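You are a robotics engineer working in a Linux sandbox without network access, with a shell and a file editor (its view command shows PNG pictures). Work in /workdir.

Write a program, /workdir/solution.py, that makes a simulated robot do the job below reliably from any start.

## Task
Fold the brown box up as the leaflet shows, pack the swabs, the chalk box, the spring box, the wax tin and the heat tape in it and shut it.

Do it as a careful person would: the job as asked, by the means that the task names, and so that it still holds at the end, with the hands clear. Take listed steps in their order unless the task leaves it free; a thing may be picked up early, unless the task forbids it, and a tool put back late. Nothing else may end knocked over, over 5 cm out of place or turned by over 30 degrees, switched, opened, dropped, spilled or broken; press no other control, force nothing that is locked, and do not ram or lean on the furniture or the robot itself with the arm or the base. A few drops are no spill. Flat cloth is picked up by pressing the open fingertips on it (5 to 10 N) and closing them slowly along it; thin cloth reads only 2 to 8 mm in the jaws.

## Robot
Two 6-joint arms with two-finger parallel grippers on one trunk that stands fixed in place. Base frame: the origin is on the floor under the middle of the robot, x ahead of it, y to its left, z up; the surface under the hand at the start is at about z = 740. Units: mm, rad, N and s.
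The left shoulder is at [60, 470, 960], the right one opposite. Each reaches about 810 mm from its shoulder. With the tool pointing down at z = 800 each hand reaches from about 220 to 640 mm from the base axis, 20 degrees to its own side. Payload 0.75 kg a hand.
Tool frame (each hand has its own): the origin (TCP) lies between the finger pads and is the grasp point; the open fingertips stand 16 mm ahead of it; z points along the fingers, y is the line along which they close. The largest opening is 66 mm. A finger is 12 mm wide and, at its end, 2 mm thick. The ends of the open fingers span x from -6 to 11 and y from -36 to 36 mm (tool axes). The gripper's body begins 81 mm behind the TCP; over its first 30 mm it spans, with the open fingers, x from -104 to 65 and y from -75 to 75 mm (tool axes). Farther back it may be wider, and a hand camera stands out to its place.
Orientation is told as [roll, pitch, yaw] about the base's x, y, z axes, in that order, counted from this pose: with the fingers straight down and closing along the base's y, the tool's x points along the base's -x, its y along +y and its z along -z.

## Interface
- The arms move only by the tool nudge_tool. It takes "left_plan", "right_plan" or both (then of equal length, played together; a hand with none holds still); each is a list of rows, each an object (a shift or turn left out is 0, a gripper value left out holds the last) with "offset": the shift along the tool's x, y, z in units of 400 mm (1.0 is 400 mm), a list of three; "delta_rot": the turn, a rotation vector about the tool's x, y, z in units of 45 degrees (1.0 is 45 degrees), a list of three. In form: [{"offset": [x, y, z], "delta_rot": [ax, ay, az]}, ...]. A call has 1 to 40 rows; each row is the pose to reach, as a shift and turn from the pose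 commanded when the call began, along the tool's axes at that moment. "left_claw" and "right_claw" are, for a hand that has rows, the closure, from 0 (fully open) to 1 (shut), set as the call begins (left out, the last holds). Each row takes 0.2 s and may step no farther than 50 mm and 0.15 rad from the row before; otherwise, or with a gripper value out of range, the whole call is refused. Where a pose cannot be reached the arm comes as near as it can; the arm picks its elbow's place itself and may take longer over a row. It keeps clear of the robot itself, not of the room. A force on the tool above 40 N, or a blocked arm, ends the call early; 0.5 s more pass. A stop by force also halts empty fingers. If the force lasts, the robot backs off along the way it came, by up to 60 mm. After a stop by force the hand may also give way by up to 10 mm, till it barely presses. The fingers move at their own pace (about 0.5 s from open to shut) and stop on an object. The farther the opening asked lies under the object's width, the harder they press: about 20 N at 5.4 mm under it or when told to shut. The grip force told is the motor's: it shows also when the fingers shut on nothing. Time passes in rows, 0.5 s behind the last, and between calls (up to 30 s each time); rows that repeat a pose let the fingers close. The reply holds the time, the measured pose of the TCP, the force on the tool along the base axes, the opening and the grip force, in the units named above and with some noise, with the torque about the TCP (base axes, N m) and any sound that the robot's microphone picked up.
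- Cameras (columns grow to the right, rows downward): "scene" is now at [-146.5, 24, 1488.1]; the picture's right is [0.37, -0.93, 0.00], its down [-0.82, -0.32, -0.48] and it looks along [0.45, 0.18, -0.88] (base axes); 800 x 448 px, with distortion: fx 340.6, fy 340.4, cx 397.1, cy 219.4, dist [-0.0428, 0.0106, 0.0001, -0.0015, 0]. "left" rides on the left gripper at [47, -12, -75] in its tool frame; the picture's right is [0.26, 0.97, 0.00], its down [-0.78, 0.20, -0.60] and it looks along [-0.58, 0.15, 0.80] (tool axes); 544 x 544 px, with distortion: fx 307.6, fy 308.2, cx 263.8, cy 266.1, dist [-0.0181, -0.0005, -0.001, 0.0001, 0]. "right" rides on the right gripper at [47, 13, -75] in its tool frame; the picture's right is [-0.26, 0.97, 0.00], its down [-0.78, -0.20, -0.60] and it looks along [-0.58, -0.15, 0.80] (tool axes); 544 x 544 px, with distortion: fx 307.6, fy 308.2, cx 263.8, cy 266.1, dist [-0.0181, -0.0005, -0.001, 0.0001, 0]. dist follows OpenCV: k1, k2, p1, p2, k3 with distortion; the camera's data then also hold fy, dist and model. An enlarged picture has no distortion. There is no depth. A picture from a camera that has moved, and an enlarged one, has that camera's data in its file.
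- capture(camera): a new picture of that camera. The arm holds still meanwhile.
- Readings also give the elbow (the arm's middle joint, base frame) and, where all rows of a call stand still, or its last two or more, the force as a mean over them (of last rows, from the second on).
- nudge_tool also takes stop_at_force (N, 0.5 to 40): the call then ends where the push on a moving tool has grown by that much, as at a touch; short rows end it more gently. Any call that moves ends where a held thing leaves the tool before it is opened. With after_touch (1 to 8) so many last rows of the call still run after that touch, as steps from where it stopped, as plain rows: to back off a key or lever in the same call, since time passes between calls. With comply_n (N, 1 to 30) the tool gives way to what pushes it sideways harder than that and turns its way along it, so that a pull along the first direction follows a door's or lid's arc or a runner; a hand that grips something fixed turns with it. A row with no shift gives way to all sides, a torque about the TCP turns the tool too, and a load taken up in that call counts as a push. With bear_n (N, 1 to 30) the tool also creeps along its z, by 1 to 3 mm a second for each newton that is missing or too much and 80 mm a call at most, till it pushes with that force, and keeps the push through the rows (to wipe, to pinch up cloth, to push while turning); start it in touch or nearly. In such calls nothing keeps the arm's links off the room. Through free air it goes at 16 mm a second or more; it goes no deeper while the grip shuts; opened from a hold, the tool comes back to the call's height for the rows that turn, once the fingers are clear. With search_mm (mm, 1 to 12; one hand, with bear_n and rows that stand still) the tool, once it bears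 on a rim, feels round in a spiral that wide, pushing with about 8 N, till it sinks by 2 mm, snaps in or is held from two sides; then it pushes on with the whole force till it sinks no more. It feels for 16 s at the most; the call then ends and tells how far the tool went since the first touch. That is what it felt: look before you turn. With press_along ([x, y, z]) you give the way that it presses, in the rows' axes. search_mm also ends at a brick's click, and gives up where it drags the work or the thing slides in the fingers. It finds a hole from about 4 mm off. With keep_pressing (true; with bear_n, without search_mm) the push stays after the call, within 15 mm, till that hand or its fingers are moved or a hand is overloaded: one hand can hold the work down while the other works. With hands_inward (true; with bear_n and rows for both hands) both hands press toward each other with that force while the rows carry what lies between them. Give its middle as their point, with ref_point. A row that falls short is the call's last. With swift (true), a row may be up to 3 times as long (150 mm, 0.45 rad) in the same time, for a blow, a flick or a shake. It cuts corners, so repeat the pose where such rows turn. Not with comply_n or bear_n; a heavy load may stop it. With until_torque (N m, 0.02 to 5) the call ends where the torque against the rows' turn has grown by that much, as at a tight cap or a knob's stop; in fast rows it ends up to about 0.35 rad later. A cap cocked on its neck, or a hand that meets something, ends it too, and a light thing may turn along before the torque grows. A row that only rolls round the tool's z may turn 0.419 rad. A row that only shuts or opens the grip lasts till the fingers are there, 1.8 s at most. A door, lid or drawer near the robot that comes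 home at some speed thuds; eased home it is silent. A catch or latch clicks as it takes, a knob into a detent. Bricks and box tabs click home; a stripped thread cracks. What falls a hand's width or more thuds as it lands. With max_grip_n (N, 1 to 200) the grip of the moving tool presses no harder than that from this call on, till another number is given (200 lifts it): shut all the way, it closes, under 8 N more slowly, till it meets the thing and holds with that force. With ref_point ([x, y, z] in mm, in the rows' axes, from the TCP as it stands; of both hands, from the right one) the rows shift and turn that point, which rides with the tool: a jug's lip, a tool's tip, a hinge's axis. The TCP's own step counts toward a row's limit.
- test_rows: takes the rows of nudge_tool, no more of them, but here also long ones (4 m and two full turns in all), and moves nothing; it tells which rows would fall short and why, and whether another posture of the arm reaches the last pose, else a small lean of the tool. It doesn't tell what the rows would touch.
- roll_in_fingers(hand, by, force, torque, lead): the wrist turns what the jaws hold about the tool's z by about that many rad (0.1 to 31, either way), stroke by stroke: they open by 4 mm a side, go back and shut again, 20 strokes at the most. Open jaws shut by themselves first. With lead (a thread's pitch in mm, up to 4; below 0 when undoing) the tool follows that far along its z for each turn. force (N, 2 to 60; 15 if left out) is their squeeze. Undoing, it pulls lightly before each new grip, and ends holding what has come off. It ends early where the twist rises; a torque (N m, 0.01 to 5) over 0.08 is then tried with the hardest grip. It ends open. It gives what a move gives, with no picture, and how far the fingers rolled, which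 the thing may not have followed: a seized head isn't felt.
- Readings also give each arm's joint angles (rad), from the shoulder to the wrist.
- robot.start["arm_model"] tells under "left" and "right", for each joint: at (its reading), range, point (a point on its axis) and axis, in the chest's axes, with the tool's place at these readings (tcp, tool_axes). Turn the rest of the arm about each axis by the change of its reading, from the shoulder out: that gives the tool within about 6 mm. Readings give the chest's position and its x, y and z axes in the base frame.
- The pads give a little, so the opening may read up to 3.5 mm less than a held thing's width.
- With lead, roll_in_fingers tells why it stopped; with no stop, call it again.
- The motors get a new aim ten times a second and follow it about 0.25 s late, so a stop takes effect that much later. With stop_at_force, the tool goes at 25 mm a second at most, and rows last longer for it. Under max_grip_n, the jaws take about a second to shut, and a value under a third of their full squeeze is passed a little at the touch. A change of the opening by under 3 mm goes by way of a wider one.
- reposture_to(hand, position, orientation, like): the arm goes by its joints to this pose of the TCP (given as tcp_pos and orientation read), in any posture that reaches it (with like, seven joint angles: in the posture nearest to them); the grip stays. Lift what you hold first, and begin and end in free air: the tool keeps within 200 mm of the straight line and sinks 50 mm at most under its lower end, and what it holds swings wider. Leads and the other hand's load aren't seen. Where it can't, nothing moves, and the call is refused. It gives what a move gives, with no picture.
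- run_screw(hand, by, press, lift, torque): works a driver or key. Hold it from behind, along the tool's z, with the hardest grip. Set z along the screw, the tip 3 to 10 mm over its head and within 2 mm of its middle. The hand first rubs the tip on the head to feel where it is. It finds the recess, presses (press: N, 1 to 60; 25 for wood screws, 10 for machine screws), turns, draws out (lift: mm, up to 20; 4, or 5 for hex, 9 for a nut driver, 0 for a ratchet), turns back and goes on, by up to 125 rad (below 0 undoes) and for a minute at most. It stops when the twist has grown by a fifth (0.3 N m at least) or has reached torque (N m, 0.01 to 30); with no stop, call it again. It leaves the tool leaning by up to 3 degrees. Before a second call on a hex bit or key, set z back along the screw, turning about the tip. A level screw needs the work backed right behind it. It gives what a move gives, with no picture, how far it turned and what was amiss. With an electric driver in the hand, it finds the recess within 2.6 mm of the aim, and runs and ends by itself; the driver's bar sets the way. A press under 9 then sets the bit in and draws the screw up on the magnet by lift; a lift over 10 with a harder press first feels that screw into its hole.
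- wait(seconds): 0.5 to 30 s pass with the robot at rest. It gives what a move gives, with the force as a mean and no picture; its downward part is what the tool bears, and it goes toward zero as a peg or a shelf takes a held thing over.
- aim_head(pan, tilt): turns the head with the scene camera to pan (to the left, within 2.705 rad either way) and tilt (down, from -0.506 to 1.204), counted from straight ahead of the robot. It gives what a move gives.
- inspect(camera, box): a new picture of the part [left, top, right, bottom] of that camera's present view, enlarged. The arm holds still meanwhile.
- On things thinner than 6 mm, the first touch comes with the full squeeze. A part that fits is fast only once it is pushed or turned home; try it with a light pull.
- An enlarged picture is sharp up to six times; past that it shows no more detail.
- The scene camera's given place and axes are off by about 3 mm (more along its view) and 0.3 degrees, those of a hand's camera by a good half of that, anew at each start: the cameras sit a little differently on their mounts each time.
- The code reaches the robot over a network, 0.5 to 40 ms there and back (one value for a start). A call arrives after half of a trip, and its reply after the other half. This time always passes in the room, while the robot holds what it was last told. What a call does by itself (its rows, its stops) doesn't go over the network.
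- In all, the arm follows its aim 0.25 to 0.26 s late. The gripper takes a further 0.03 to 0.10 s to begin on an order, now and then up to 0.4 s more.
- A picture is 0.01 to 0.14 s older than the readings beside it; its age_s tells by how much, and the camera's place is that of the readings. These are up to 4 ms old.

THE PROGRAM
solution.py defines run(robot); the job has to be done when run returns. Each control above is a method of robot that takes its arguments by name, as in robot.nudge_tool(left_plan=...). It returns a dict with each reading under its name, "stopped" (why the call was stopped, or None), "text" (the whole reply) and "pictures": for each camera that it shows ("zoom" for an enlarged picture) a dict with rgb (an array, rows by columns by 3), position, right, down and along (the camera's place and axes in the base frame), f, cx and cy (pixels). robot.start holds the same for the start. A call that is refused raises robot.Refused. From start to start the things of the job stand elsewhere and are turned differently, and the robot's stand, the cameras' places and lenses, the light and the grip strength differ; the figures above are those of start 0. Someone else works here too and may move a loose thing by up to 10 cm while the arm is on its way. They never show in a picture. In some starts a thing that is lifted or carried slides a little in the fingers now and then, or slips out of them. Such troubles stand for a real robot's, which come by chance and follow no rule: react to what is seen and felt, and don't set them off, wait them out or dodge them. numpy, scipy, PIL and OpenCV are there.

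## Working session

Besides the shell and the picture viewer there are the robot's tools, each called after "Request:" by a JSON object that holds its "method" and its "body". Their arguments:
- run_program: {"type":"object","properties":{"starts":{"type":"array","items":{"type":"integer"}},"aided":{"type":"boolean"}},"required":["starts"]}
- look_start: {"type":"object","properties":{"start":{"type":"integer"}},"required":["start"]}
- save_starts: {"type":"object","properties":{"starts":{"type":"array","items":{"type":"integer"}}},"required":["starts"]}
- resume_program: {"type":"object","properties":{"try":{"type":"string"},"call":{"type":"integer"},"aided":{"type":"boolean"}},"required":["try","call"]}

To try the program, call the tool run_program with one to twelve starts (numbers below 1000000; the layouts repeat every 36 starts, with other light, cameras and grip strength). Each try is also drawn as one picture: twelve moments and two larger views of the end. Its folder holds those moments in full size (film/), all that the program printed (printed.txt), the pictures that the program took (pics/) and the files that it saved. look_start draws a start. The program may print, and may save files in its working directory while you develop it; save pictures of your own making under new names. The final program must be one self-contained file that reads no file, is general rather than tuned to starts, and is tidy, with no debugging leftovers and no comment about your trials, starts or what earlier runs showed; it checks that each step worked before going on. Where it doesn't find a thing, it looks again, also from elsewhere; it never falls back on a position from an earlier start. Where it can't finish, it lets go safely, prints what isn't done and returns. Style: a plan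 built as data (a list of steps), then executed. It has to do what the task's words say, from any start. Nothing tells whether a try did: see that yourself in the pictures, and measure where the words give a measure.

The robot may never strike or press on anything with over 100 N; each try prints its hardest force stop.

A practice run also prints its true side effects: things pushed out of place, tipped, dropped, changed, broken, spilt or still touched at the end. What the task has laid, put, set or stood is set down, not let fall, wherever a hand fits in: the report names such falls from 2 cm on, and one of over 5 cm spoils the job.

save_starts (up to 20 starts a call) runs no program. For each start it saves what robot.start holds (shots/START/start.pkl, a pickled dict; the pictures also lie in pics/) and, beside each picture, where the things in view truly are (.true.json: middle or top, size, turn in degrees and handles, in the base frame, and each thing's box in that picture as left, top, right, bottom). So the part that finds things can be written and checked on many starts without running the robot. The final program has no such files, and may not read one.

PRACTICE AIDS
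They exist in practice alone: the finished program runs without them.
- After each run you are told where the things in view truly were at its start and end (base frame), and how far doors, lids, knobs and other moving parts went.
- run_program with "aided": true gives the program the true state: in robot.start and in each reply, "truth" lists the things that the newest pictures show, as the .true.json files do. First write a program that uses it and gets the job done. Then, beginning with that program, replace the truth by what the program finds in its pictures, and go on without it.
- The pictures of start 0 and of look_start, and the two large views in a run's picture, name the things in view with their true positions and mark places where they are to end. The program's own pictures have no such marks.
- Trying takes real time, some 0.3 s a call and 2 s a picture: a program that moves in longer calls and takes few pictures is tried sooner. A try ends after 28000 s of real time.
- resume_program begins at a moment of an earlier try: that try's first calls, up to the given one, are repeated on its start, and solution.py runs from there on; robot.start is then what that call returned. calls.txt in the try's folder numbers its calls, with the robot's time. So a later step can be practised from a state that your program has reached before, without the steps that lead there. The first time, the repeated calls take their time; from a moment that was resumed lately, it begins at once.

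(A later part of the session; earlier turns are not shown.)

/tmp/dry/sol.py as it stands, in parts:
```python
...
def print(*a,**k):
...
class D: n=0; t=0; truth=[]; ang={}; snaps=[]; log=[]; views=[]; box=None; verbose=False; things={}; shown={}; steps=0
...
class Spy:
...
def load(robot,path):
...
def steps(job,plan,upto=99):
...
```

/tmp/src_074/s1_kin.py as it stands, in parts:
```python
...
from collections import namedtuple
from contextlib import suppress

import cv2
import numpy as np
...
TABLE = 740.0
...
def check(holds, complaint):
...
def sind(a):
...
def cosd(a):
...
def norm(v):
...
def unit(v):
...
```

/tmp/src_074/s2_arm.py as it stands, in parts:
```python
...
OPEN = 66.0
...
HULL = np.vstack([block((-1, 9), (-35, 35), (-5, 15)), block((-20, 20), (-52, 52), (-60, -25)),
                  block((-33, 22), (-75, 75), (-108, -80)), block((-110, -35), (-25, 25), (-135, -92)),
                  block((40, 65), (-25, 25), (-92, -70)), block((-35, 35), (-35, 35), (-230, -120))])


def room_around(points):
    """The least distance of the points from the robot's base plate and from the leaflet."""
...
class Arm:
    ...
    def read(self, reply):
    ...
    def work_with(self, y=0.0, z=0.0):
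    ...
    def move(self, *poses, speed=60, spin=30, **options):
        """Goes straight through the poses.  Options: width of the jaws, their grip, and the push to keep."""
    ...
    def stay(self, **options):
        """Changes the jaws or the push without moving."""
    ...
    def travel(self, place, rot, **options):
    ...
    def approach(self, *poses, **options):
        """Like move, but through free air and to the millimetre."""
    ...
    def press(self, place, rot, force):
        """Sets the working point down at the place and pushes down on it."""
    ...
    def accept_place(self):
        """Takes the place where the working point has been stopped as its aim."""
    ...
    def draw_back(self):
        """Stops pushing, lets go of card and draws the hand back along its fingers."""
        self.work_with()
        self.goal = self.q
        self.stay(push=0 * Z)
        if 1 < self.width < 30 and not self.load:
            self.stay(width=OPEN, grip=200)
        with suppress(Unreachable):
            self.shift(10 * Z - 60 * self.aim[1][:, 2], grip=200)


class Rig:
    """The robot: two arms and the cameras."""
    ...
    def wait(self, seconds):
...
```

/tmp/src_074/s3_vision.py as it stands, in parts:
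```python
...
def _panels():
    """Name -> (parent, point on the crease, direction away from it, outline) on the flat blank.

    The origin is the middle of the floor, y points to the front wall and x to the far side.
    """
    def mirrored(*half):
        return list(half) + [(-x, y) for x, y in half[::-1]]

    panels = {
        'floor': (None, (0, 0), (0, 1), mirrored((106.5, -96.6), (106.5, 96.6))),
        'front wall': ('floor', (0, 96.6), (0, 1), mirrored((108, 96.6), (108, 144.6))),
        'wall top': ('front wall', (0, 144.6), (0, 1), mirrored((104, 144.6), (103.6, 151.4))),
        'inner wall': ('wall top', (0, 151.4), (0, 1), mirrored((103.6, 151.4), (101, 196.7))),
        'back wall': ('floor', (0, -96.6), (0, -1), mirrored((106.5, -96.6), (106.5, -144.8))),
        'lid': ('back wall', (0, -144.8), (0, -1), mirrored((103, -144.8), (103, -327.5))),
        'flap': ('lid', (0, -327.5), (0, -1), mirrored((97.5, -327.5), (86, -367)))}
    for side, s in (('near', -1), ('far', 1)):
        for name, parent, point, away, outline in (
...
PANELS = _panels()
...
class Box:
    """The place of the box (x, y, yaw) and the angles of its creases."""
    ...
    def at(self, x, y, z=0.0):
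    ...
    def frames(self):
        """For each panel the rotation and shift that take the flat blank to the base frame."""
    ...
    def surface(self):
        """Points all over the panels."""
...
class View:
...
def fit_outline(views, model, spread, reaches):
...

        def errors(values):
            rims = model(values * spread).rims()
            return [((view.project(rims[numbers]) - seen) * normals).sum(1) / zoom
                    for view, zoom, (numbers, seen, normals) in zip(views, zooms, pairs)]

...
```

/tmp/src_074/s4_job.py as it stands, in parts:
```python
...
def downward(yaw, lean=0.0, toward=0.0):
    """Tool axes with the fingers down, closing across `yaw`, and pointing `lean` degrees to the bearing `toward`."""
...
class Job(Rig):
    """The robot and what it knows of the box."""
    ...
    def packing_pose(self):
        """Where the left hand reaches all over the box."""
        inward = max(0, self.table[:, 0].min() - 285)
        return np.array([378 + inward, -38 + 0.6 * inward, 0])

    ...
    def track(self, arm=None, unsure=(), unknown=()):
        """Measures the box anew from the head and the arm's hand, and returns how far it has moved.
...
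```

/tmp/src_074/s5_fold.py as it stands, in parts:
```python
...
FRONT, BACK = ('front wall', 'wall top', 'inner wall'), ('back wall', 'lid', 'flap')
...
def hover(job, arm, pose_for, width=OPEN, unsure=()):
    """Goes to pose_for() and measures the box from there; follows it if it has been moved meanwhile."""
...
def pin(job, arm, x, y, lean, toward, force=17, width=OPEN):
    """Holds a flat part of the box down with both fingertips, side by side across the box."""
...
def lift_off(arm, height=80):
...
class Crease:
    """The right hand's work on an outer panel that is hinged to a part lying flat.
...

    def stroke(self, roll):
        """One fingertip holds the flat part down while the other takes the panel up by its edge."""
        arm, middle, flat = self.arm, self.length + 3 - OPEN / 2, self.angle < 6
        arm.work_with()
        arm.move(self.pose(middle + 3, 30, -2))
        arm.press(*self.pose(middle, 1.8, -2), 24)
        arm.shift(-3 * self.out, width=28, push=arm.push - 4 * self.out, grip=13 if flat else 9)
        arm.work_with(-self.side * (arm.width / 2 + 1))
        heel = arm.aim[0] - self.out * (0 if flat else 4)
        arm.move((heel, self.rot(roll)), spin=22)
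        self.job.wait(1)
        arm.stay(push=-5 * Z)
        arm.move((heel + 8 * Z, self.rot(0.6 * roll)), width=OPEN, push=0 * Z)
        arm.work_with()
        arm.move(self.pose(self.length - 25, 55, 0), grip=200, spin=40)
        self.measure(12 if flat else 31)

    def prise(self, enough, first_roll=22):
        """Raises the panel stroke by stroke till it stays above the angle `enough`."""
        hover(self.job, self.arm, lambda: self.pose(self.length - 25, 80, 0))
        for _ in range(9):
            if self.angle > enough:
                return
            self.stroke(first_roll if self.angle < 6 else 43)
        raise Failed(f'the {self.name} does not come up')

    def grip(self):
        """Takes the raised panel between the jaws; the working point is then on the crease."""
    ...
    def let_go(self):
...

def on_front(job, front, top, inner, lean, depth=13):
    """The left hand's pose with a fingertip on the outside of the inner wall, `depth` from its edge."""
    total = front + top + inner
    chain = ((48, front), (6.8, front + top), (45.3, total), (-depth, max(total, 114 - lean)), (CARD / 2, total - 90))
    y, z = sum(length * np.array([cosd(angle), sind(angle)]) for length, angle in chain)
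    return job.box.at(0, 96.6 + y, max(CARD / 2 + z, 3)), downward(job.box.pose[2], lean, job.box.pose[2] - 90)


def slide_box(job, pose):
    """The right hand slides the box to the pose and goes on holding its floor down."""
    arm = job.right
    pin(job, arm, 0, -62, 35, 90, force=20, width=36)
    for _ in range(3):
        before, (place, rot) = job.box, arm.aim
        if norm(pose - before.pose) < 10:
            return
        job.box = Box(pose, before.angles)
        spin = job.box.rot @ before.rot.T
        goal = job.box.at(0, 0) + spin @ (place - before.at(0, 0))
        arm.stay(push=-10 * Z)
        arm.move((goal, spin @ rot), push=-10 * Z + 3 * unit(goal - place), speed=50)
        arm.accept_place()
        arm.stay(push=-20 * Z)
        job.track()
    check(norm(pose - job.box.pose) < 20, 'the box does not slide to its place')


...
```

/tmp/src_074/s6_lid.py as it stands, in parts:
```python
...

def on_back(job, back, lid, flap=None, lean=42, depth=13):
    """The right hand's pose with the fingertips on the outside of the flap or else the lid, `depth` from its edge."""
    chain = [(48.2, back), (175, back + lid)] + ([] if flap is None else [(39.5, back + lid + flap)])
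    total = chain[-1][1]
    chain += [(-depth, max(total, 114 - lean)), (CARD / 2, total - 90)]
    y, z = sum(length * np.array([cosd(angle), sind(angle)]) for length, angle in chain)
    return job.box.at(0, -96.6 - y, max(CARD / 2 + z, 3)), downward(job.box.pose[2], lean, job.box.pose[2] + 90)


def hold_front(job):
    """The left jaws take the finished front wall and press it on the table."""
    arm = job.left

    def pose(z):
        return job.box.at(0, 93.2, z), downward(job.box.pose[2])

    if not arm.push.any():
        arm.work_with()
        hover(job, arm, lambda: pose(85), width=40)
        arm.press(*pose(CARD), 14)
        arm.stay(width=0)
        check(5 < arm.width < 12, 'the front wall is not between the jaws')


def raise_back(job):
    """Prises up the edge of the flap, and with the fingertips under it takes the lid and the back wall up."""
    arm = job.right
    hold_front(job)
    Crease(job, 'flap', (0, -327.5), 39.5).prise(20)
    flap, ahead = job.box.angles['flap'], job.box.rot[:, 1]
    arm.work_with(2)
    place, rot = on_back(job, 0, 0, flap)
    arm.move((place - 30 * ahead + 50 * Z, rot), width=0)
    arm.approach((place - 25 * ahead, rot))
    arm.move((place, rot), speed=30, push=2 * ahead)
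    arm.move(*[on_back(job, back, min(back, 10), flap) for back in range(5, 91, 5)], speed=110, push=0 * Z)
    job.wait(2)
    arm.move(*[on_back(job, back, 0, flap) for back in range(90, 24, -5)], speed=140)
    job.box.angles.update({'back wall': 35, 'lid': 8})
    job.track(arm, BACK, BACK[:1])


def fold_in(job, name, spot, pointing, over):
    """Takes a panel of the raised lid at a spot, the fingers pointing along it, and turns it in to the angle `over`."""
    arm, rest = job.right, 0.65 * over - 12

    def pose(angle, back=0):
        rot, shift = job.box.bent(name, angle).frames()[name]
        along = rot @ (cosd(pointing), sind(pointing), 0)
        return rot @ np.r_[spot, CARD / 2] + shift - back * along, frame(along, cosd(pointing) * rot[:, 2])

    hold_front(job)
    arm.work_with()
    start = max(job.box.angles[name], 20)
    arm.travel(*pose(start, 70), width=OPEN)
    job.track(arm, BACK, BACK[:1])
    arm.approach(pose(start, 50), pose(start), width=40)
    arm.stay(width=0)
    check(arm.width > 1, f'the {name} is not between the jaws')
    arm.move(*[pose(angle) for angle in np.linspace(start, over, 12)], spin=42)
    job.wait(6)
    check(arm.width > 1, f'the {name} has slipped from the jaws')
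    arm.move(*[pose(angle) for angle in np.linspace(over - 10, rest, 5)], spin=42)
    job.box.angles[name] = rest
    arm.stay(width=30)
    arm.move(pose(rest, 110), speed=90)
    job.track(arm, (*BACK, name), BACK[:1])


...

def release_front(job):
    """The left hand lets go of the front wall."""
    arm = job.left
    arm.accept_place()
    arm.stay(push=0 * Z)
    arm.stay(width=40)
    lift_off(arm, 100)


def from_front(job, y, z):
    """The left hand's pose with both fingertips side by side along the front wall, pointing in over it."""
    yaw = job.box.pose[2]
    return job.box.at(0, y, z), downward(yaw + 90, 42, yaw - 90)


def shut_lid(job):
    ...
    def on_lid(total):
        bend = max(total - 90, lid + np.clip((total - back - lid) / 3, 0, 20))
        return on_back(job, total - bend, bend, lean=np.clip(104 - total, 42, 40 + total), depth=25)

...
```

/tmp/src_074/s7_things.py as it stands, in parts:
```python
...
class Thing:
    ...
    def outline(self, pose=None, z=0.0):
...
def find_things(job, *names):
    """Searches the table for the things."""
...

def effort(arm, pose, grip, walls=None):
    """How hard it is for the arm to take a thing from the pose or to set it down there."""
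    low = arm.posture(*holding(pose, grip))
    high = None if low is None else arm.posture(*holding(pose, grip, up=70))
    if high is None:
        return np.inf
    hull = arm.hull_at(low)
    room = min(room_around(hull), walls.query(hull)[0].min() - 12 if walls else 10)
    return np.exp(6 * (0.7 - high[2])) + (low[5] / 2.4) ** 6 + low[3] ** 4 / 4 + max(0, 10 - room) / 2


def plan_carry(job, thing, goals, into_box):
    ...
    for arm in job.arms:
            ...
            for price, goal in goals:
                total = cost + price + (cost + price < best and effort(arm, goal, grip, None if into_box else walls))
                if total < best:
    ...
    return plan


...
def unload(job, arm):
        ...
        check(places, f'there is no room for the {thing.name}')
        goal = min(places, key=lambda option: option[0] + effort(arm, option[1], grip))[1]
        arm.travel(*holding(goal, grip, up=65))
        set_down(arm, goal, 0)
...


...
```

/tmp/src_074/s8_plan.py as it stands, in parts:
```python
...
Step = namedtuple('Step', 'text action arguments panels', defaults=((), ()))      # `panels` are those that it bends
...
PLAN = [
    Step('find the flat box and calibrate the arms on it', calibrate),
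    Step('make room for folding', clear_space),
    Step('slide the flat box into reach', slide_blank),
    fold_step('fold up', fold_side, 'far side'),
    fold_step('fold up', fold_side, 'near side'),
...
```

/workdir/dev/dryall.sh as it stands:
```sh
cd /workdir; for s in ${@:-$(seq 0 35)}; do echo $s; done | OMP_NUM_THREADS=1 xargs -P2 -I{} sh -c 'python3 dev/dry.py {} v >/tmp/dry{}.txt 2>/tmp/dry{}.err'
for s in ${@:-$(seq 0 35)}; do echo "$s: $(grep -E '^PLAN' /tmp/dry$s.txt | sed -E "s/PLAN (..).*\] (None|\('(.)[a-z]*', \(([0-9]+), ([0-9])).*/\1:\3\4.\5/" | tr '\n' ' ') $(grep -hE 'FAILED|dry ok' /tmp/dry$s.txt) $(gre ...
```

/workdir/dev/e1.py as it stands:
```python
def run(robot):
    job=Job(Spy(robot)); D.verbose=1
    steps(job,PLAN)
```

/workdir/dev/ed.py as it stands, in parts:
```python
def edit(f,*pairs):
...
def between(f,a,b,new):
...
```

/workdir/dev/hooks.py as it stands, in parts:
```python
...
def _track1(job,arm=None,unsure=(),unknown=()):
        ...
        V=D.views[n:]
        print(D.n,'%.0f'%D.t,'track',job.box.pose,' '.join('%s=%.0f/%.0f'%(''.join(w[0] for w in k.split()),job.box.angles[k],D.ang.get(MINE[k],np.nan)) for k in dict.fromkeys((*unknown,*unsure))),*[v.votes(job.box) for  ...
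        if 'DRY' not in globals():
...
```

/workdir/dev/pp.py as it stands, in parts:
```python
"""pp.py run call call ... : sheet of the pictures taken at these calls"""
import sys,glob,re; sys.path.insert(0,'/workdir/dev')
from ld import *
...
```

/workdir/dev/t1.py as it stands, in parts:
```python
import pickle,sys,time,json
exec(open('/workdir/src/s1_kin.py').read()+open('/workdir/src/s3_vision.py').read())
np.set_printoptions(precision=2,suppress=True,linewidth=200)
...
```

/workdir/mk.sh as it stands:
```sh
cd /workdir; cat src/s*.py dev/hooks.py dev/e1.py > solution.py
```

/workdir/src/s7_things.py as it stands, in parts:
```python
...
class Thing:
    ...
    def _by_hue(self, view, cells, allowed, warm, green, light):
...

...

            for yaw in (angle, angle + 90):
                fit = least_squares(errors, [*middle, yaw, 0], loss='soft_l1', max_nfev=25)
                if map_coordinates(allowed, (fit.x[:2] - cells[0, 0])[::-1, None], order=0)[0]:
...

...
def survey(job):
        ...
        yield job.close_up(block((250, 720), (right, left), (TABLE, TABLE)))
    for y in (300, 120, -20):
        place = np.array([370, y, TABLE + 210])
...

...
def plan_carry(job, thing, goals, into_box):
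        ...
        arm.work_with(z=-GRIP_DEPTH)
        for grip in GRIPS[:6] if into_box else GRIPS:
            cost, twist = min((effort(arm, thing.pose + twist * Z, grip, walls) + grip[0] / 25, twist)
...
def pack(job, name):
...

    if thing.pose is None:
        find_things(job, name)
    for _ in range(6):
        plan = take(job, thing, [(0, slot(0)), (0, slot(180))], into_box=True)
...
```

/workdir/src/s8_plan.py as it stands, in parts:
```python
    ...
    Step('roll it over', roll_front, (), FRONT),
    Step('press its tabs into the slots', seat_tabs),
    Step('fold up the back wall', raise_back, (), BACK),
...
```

```bash
cd /workdir && cat > /tmp/e.py <<'EOF'
import sys; sys.path.insert(0,'/workdir/dev')
from ed import *
f='src/s5_fold.py'
between(f,'def on_front(','def slide_box(','''def leaning(job, lean, way=-1):
    """Tool axes that close along the box, with the fingers leaning toward its lid or (`way` 1) its front."""
    return downward(job.box.pose[2], lean, job.box.pose[2] + 90 * way)


def on_edge(job, panels, angles, lean, depth=13, flank=24):
    """The pose with a fingertip on the outside of the last of the panels, `depth` from its free edge.

    While the panel lies flatter than the finger's face, which slants by `flank`, that edge rests on the face.
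    """
    box = Box(job.box.pose, {**job.box.angles, **dict(zip(panels, angles))})
    (rot, shift), (_, _, away, outline) = box.frames()[panels[-1]], PANELS[panels[-1]]
    slope = max(sum(angles), 90 + flank - lean)
    x, y, z = rot[:, 1] * outline[1, 1] + shift - depth * (cosd(slope) * box.rot @ away + sind(slope) * Z)
    return np.array([x, y, max(z, TABLE + 3)]), leaning(job, lean, -away[1])


def on_finger(job, panels, angles):
    """Like on_edge, for the pad of the lower finger of an open hand."""
    return on_edge(job, panels, angles, 56, 28, 0)


''')
between(f,'def slide_box(',None,'''def hold_floor(job):
    pin(job, job.right, 0, -58, 35, 90, force=20, width=36)


def slide_box(job):
    """The right hand slides the box to where it will be packed and goes on holding its floor down."""
    arm, pose = job.right, job.packing_pose
    hold_floor(job)
    for _ in range(3):
        before, (place, rot) = job.box, arm.aim
        if norm(pose - before.pose) < 10:
            return
        job.box = Box(pose, before.angles)
        spin = job.box.rot @ before.rot.T
        goal = job.box.at(0, 0) + spin @ (place - before.at(0, 0))
        arm.stay(push=-10 * Z)
        arm.move((goal, spin @ rot), push=-10 * Z + 3 * unit(goal - place), speed=50)
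        arm.accept_place()
        arm.stay(push=-20 * Z)
        job.track()
    check(norm(pose - job.box.pose) < 20, 'the box does not slide to its place')


def raise_front(job):
    """The right hand tilts the box by a side wall; a left finger goes under the front wall and takes it up."""
    if job.box.angles['front wall'] > 30:
        return
    arm, side = job.left, Crease(job, 'near side', (-106.5, 30), 48.2)
    if arm.push.any():
        lift_off(arm)
    arm.work_with(OPEN / 2)
    arm.travel(job.box.at(0, 235, 75), leaning(job, 56), width=OPEN)
    hover(job, side.arm, lambda: side.pose(5, 85, -10), width=40)
    side.grip()
    side.arm.move(side.pose(-4, 55, 10), speed=40)
    place, rot = on_finger(job, FRONT, (12, 0, 0))
    arm.approach((place + 55 * job.box.rot[:, 1], rot))
    arm.move((place, rot), speed=40)
    side.arm.move(side.pose(0, 3, 0), speed=40)
    side.let_go()
    hold_floor(job)
    arm.move(*[on_finger(job, FRONT, (front, 10, 5)) for front in range(10, 91, 10)], speed=45)
    job.wait(2)
    arm.move(*[on_finger(job, FRONT, (front, 0, 0)) for front in (80, 60, 40, 30)], speed=80)
    arm.shift(60 * job.box.rot[:, 1] + 25 * Z, speed=80)
    job.box.angles.update(zip(FRONT, (42, 6, 3)))
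    job.track(arm, FRONT[:2], FRONT[:1])
    arm.shift(150 * Y + 50 * Z, speed=150)
    check(job.box.angles['front wall'] > 30, 'the front wall does not stay up')


def roll_front(job):
    """One left finger rolls the inner wall over the ears; then the jaws press it against them."""
    slide_box(job)
    arm, ahead, width = job.left, job.box.rot[:, 1], 50
    arm.work_with(-width / 2 - 1)
    hover(job, arm, lambda: (job.box.at(0, 190, 100), leaning(job, 25)), width, FRONT)
    start, curl = job.box.angles['front wall'], job.box.angles['wall top'] + job.box.angles['inner wall']

    def pose(front, bend, lean, depth):
        bend = max(bend, curl)
        top = min(0.83 * bend, 90)
        return on_edge(job, FRONT, (front, top, bend - top), lean, depth)

    arm.approach(pose(start - 10, curl, 25, 13))
    arm.move(*[pose(front, curl + 14, 25, 17) for front in np.linspace(start, 90, 5)], speed=45, push=-2 * ahead)
    arm.move(*[pose(90, bend, 34 - 0.23 * bend, 15) for bend in np.linspace(38, 106, 7)],
             speed=30, push=-4 * Z - 2 * ahead)
    arm.move(*[pose(90, 90 + bend, 12 - bend / 6, 16 - bend / 8) for bend in (25, 35, 45, 55, 65, 70)],
             speed=30, push=-8 * Z + 2 * ahead)
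    arm.work_with()
    for lean in (0, 9, 0, 12, 0, 14, 0):
        arm.move((job.box.at(0, 92, 13), leaning(job, lean)), width=0, push=0 * Z)
        if arm.width < 11 and not lean:
            break
    check(5 < arm.width < 11, 'the inner wall does not lie against the ears')
    arm.stay(push=-4 * Z)
    job.box.angles.update(zip(FRONT, (90, 70, 110)))


def seat_tabs(job):
    """While the left jaws hold the double wall shut, the right fingertips press its top and so the tabs home."""
    arm, holder = job.right, job.left

    def pose(z, y=91):
        return job.box.at(-80 - 0.5 * (z - 54), y, z), downward(job.box.pose[2] + 90, 27, job.box.pose[2])

    def home():
        return job.sounds.count('click') >= 2

    if not home() and not holder.push.any():
        roll_front(job)
    if arm.push.any():
        lift_off(arm, 100)
    if not home():
        arm.travel(*pose(100, -30), width=0)
        hover(job, arm, lambda: pose(80), width=0)
        arm.press(*pose(54), 22)
        holder.stay(width=0, grip=6)
        holder.stay(width=30, grip=200)
        arm.move(pose(80), pose(100, -40), speed=100, push=0 * Z)
    if holder.push.any():
        holder.stay(width=30, push=0 * Z)
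        lift_off(holder, 85)
    check(home(), 'the tabs have not clicked home')
    job.box.angles.update({**dict(zip(FRONT, (90, 85, 95))), 'near side': 89, 'far side': 89})
''')
edit(f,'def stroke(self, roll):','def stroke(self, first, roll):',
'''arm.move(self.pose(middle + 3, 30, -2))
        arm.press(*self.pose(middle, 1.8, -2), 24)''','''arm.move(self.pose(middle + 3, 30, first))
        arm.press(*self.pose(middle, 1.8, first), 24)''',
'def prise(self, enough, first_roll=22):','def prise(self, enough):',
'''for _ in range(9):
            if self.angle > enough:''','''for first in (-2, -2, -2, -4, -3, -5, -2, -4, -3):
            if self.angle > enough:''',
'self.stroke(first_roll if self.angle < 6 else 43)','self.stroke(*((first, 22) if self.angle < 6 else (-2, 43)))')
f='src/s6_lid.py'
between(f,'def on_back(','def fold_in(','''def hold_front(job):
    """The left jaws take the finished front wall, draw the box to its place by it and hold it down there."""
    arm = job.left

    def pose(z):
        return job.box.at(0, 93.2, z), leaning(job, 0)

    if not arm.push.any():
        arm.work_with()
        hover(job, arm, lambda: pose(85), width=30)
        arm.approach(pose(8))
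        arm.stay(width=0)
        check(5 < arm.width < 12, 'the front wall is not between the jaws')
        job.box.pose = job.packing_pose
        arm.approach(pose(10))
        arm.move(pose(8), push=-10 * Z)


def release_front(job):
    """The left hand lets go of the front wall."""
    arm = job.left
    if arm.push.any():
        arm.shift(2 * Z, push=0 * Z)
        arm.stay(width=26)
        lift_off(arm, 100)


def raise_back(job):
    """The left hand tilts the box forward; a right finger goes under the lid and takes it and the back wall up."""
    arm, holder = job.right, job.left

    def tilt(angle, push):
        job.box.angles['floor'] = angle
        rot, shift = job.box.frames()['floor']
        holder.move((rot @ (0, 93.2, 8) + shift, leaning(job, angle)), spin=10, push=push)

    hold_front(job)
    if job.box.angles['back wall'] > 18:
        return
    arm.work_with(-OPEN / 2)
    hover(job, arm, lambda: (job.box.at(0, -420, 70), leaning(job, 56, 1)))
    try:
        tilt(10, 0 * Z)
        job.track(arm, ('floor', 'back wall'))
        place, rot = on_finger(job, BACK, [job.box.angles[name] for name in BACK])
        check(place[2] > TABLE + 16, 'the lid does not come off the table')
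        arm.approach((place - 12 * Z - 70 * job.box.rot[:, 1], rot))
        arm.move((place - 12 * Z, rot), (place, rot), speed=45)
        tilt(0, -12 * Z)
    finally:
        job.box.angles['floor'] = 0
    arm.move(*[on_finger(job, BACK, (back, min(back, 14), 0)) for back in range(10, 91, 5)], speed=110)
    job.wait(2)
    arm.move(*[on_finger(job, BACK, (back, 0, 0)) for back in range(90, 19, -5)], speed=140)
    arm.shift(20 * Z - 50 * job.box.rot[:, 1], speed=80)
    job.box.angles.update({'back wall': 30, 'lid': 2})
    job.track(arm, BACK, BACK[:1])
    check(job.box.angles['back wall'] > 18, 'the back wall does not stay up')


''')
s=open(f).read(); i=s.rindex('def release_front('); j=s.index('def from_front('); open(f,'w').write(s[:i]+s[j:])
edit(f,"return on_back(job, total - bend, bend, lean=np.clip(104 - total, 42, 40 + total), depth=25)","return on_edge(job, BACK[:2], (total - bend, bend), np.clip(104 - total, 42, 40 + total), 32)")
edit('src/s3_vision.py',"'floor': (None, (0, 0), (0, 1),","'floor': (None, (0, 98), (0, -1),")
edit('src/s4_job.py',"return np.array([378 + inward, -38 + 0.6 * inward, 0])","return np.array([378 + inward, -38 + 0.6 * inward, 0], float)")
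f='src/s7_things.py'
edit(f,'for y in (300, 120, -20):','for y in (300, 160, 40):',
'''            def errors(values):
                corners = np.vstack([self.outline(values[:3], z) for z in (0, self.height)])''','''            def errors(values, foot):
                corners = np.vstack([self.outline(values[:3], z) for z in (foot, self.height)])''',
'''            for yaw in (angle, angle + 90):
                fit = least_squares(errors, [*middle, yaw, 0], loss='soft_l1', max_nfev=25)''','''            for yaw, foot in product((angle, angle + 90), (0, self.height)):      # sides in shadow show no hue
                fit = least_squares(errors, [*middle, yaw, 0], args=(foot,), loss='soft_l1', max_nfev=25)''',
'GRIPS[:6] if into_box','GRIPS[:8] if into_box',
'''    if thing.pose is None:
        find_things(job, name)
    for _ in range(6):''','''    if norm(job.box.pose - job.packing_pose) > 14:
        hold_front(job)
        release_front(job)
    if thing.pose is None:
        find_things(job, name)
    for _ in range(6):''')
edit('src/s1_kin.py','from contextlib import suppress\n','from contextlib import suppress\nfrom itertools import product\n')
edit('src/s2_arm.py','''        self.stay(push=0 * Z)
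        if 1 < self.width < 30 and not self.load:
            self.stay(width=OPEN, grip=200)
        with suppress(Unreachable):
''','''        with suppress(Unreachable):
            self.shift(3 * Z, push=0 * Z)
            if 1 < self.width < 26 and not self.load:
                self.stay(width=40, grip=200)
''')
edit('src/s8_plan.py',"Step('press its tabs into the slots', seat_tabs),","Step('press its tabs into the slots', seat_tabs, (), FRONT),")
EOF
python3 /tmp/e.py && sh mk.sh && sh dev/dryall.sh 23 6 3 22; cat /tmp/dry23.err | uniq | head; grep Could /tmp/dry23.txt | head
```

```text
23: wa:l0.0 he:l0.0   KeyError: 'floor'
6: he:l0.0 ch:l30.1 wa:l0.0   KeyError: 'floor'
3: wa:l0.0   KeyError: 'floor'
22: wa:l0.0 sw:l0.1 sp:. sp:l12.0   DRY leaflet ['approach+2', 'press+2', 'pin+12', 'slide_blank+7'] 631.3259408275253
DRY leaflet ['press+3', 'pin+12', 'slide_blank+7', 'carry_out+8'] 632.8259378056938
DRY leaflet ['press+6', 'pin+12', 'slide_blank+7', 'carry_out+8'] 632.8259378056938
Traceback (most recent call last):
  File "/workdir/dev/dry.py", line 38, in <module>
    with contextlib.redirect_stdout(sys.stdout if len(sys.argv)>2 else io.StringIO()): G['run'](Rb)
                                                                                       ~~~~~~~~^^^^
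  File "/workdir/solution.py", line 1884, in run
    steps(job,PLAN)
    ~~~~~^^^^^^^^^^
  File "/workdir/solution.py", line 1875, in steps
    try: carry_out(job,step)
         ~~~~~~~~~^^^^^^^^^^
```

```bash
cd /workdir && sed -i 's/D.ang.get(MINE\[k\],np.nan)/D.ang.get(MINE.get(k),np.nan)/' dev/hooks.py && sed -i "s/grep -v 'grip+'/grep -v 'grip+\\\\|slide_blank+'/" dev/dryall.sh && sh mk.sh && sh dev/dryall.sh 23 6; cat /tmp/dry23.err | uniq | head; grep Could /tmp/dry23.txt | head
```

```text
23: wa:l0.0 he:l0.0 sw:l12.0 ch:l22.1 sp:. sp:. sp:l12.0 wa:l30.1 he:l0.1  dry ok 947 s 0 views 
6: he:l0.0 ch:l30.1 wa:l0.0 sw:l12.0 ch:l22.1 sp:l22.0 wa:l30.0 he:l0.1  dry ok 943 s 0 views 
```

```bash
cd /workdir && cat > /tmp/e.py <<'EOF'
import sys; sys.path.insert(0,'/workdir/dev')
from ed import *
f='src/s7_things.py'
edit(f,'def effort(arm, pose, grip, walls=None):','def effort(arm, pose, grip, walls, in_slot=False):',
"    room = min(room_around(hull), walls.query(hull)[0].min() - 12 if walls else 10)\n",
"    room = min(room_around(hull), walls.query(hull[BODY] if in_slot else hull)[0].min() - 12)\n",
"effort(arm, goal, grip, None if into_box else walls))","effort(arm, goal, grip, walls, into_box))",
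"        goal = min(places, key=lambda option: option[0] + effort(arm, option[1], grip))[1]\n",
"        walls = cKDTree(job.box.surface())\n        goal = min(places, key=lambda option: option[0] + effort(arm, option[1], grip, walls))[1]\n")
edit('src/s2_arm.py','''(-230, -120))])
''','''(-230, -120))])
BODY = np.flatnonzero(HULL[:, 2] < -65)                   # the hull without the fingers
''')
EOF
python3 /tmp/e.py && sh mk.sh && sh dev/dryall.sh 23 6
cat > dev/e1.py <<'EOF'
def run(robot):
    t=robot.start['time_s']; D.verbose=1
    if t<1: job=Job(Spy(robot))
    else:
        import glob
        key=np.r_[robot.start['left_joint angles'],robot.start['right_joint angles']][[0,1,3,4,5,6,7,8,10,11,12,13]]; C=[]
        for f in sorted(glob.glob('/workdir/runs/*/log.txt'))[-150:]:
            for m in re.finditer(r'CHECKPOINT (\w+) \d+ (\d+)',open(f).read()):
                if abs(int(m[2])-t)<1.1:
                    p=f.split('/')[-2]+'/'+m[1]
                    with suppress(Exception):
                        j=load(None,p); C.append((norm(np.r_[j.left.q,j.right.q]-key),p))
        print('DONE loading',min(C)); job=load(robot,min(C)[1])
    steps(job,PLAN)
EOF
sh mk.sh; grep -n "^ *264\|^ *263\|^ *265" runs/074_start23/calls.txt | cut -c1-150
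```

```text
23: wa:l0.0 he:l0.0 sw:l12.0 ch:l22.1 sp:. sp:. sp:l12.0 wa:l30.0 he:l0.1  dry ok 943 s 0 views 
6: he:l0.0 ch:l30.1 wa:l0.0 sw:l12.0 ch:l22.1 sp:l22.0 wa:l30.0 he:l0.1  dry ok 943 s 0 views 
263:263 458.1 s nudge_tool
264:264 459.9 s nudge_tool
265:265 461.8 s nudge_tool
```

Request:
{"method": "resume_program", "body": {"try": "074_start23", "call": 264, "aided": true}}

```text
start 23: the program ran to its end; ended at 975 s after 296 calls; force stops 2, the hardest at 40 N; side effects: none; picture: runs/075_start23/film.png
truly, at the start (base frame, mm): brown box middle [437.0, -215.0, 741.0], turned -172.0 degrees; swabs middle [480.0, 182.0, 750.0], turned 115.0 degrees; brown box inside top [438.0, -217.0, 743.0], turned -172.0 degrees; chalk box middle [384.0, 276.0, 749.0], turned -116.0 degrees; spring box middle [562.0, 44.0, 750.0], turned -142.0 degrees; wax tin middle [440.0, 73.0, 750.0], turned 112.0 degrees; heat tape middle [288.0, 33.0, 749.0], turned 78.0 degrees; brown box right front ear middle [290.0, -113.0, 741.0], turned to -0.0 degrees (shut 90.0, open 0.0); brown box front wall middle [420.0, -96.0, 741.0], turned to -0.0 degrees (shut 90.0, open 0.0); brown box wall top middle [416.0, -69.0, 741.0], turned to -0.0 degrees (shut 90.0, open 0.0); brown box right side middle [308.0, -234.0, 741.0], turned to 0.0 degrees (shut 90.0, open 0.0); brown box inner wall middle [412.0, -42.0, 741.0], turned to 0.0 degrees (shut 90.0, open 0.0); brown box left front ear middle [549.0, -75.0, 741.0], turned to -0.0 degrees (shut 90.0, open 0.0); brown box right back ear middle [326.0, -353.0, 741.0], turned to 0.0 degrees (shut 90.0, open 0.0); brown box back wall middle [455.0, -335.0, 741.0], turned to -0.0 degrees (shut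 90.0, open 0.0); brown box left side middle [567.0, -196.0, 741.0], turned to 0.0 degrees (shut 90.0, open 0.0)
truly, at the end (base frame, mm): brown box middle [433.0, 138.0, 741.0], turned -174.0 degrees; swabs middle [425.0, 139.0, 753.0], turned 106.0 degrees; brown box inside top [433.0, 136.0, 743.0], turned -174.0 degrees; chalk box middle [485.0, 161.0, 752.0], turned -173.0 degrees; spring box middle [393.0, 69.0, 753.0], turned 96.0 degrees; wax tin middle [477.0, 73.0, 753.0], turned -151.0 degrees; heat tape middle [373.0, 135.0, 752.0], turned 170.0 degrees; cross bar middle [352.0, 605.0, 749.0], turned 1.0 degrees; brown box wall top middle [422.0, 231.0, 790.0], turned to 89.6 degrees (shut 90.0, open 0.0); spacer block middle [525.0, 608.0, 751.0], turned -3.0 degrees; baby sleeve middle [371.0, 673.0, 746.0], turned -91.0 degrees; brown box front wall middle [422.0, 234.0, 766.0], turned to 89.4 degrees (shut 90.0, open 0.0); brown box inner wall middle [423.0, 227.0, 766.0], turned to 89.6 degrees (shut 90.0, open 0.0); brown box lid flap middle [457.0, -77.0, 933.0], turned to 98.1 degrees (shut 90.0, open 0.0)
truly, parts that move: brown box right front ear turns from 90 (shut) to 0 (open) degrees: -0 at the start, -47.5 to 155.4 on the way, 89.6 at the end; brown box front wall turns from 90 (shut) to 0 (open) degrees: -0 at the start, -2.4 to 90.6 on the way, 89.4 at the end; brown box wall top turns from 90 (shut) to 0 (open) degrees: -0 at the start, -0.3 to 97.8 on the way, 89.6 at the end; brown box right side turns from 90 (shut) to 0 (open) degrees: 0 at the start, 0 to 153.2 on the way, 89.2 at the end; brown box inner wall turns from 90 (shut) to 0 (open) degrees: 0 at the start, 0 to 109.7 on the way, 89.6 at the end; brown box left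 front ear turns from 90 (shut) to 0 (open) degrees: -0 at the start, -32.3 to 148.8 on the way, 89.6 at the end; brown box right back ear turns from 90 (shut) to 0 (open) degrees: 0 at the start, -48 to 154.9 on the way, 90.8 at the end; brown box back wall turns from 90 (shut) to 0 (open) degrees: -0 at the start, -1.7 to 90.6 on the way, 38.2 at the end
DONE loading (0.002509506362025492, '074_start23/c11')
Could not shut the lid: a move ended early: stopped in row 23 (right hand): the force on the tool passed its limit at 40 N (the readings are from afte
Could not shut the lid: a move ended early: stopped in row 16 (right hand): the force on the tool passed its limit at 40 N (the readings are from afte
Could not shut the lid: the right hand cannot reach [414. 155. 833.].
Could not shut the lid: the right hand cannot reach [431. 130. 909.].
FAILED 25 shut the lid B433,138,741,6 t0 fS=89 FW=89 WT=90 IW=90 fF=90 lid=19 flap=98 nW=76 fW=75
```

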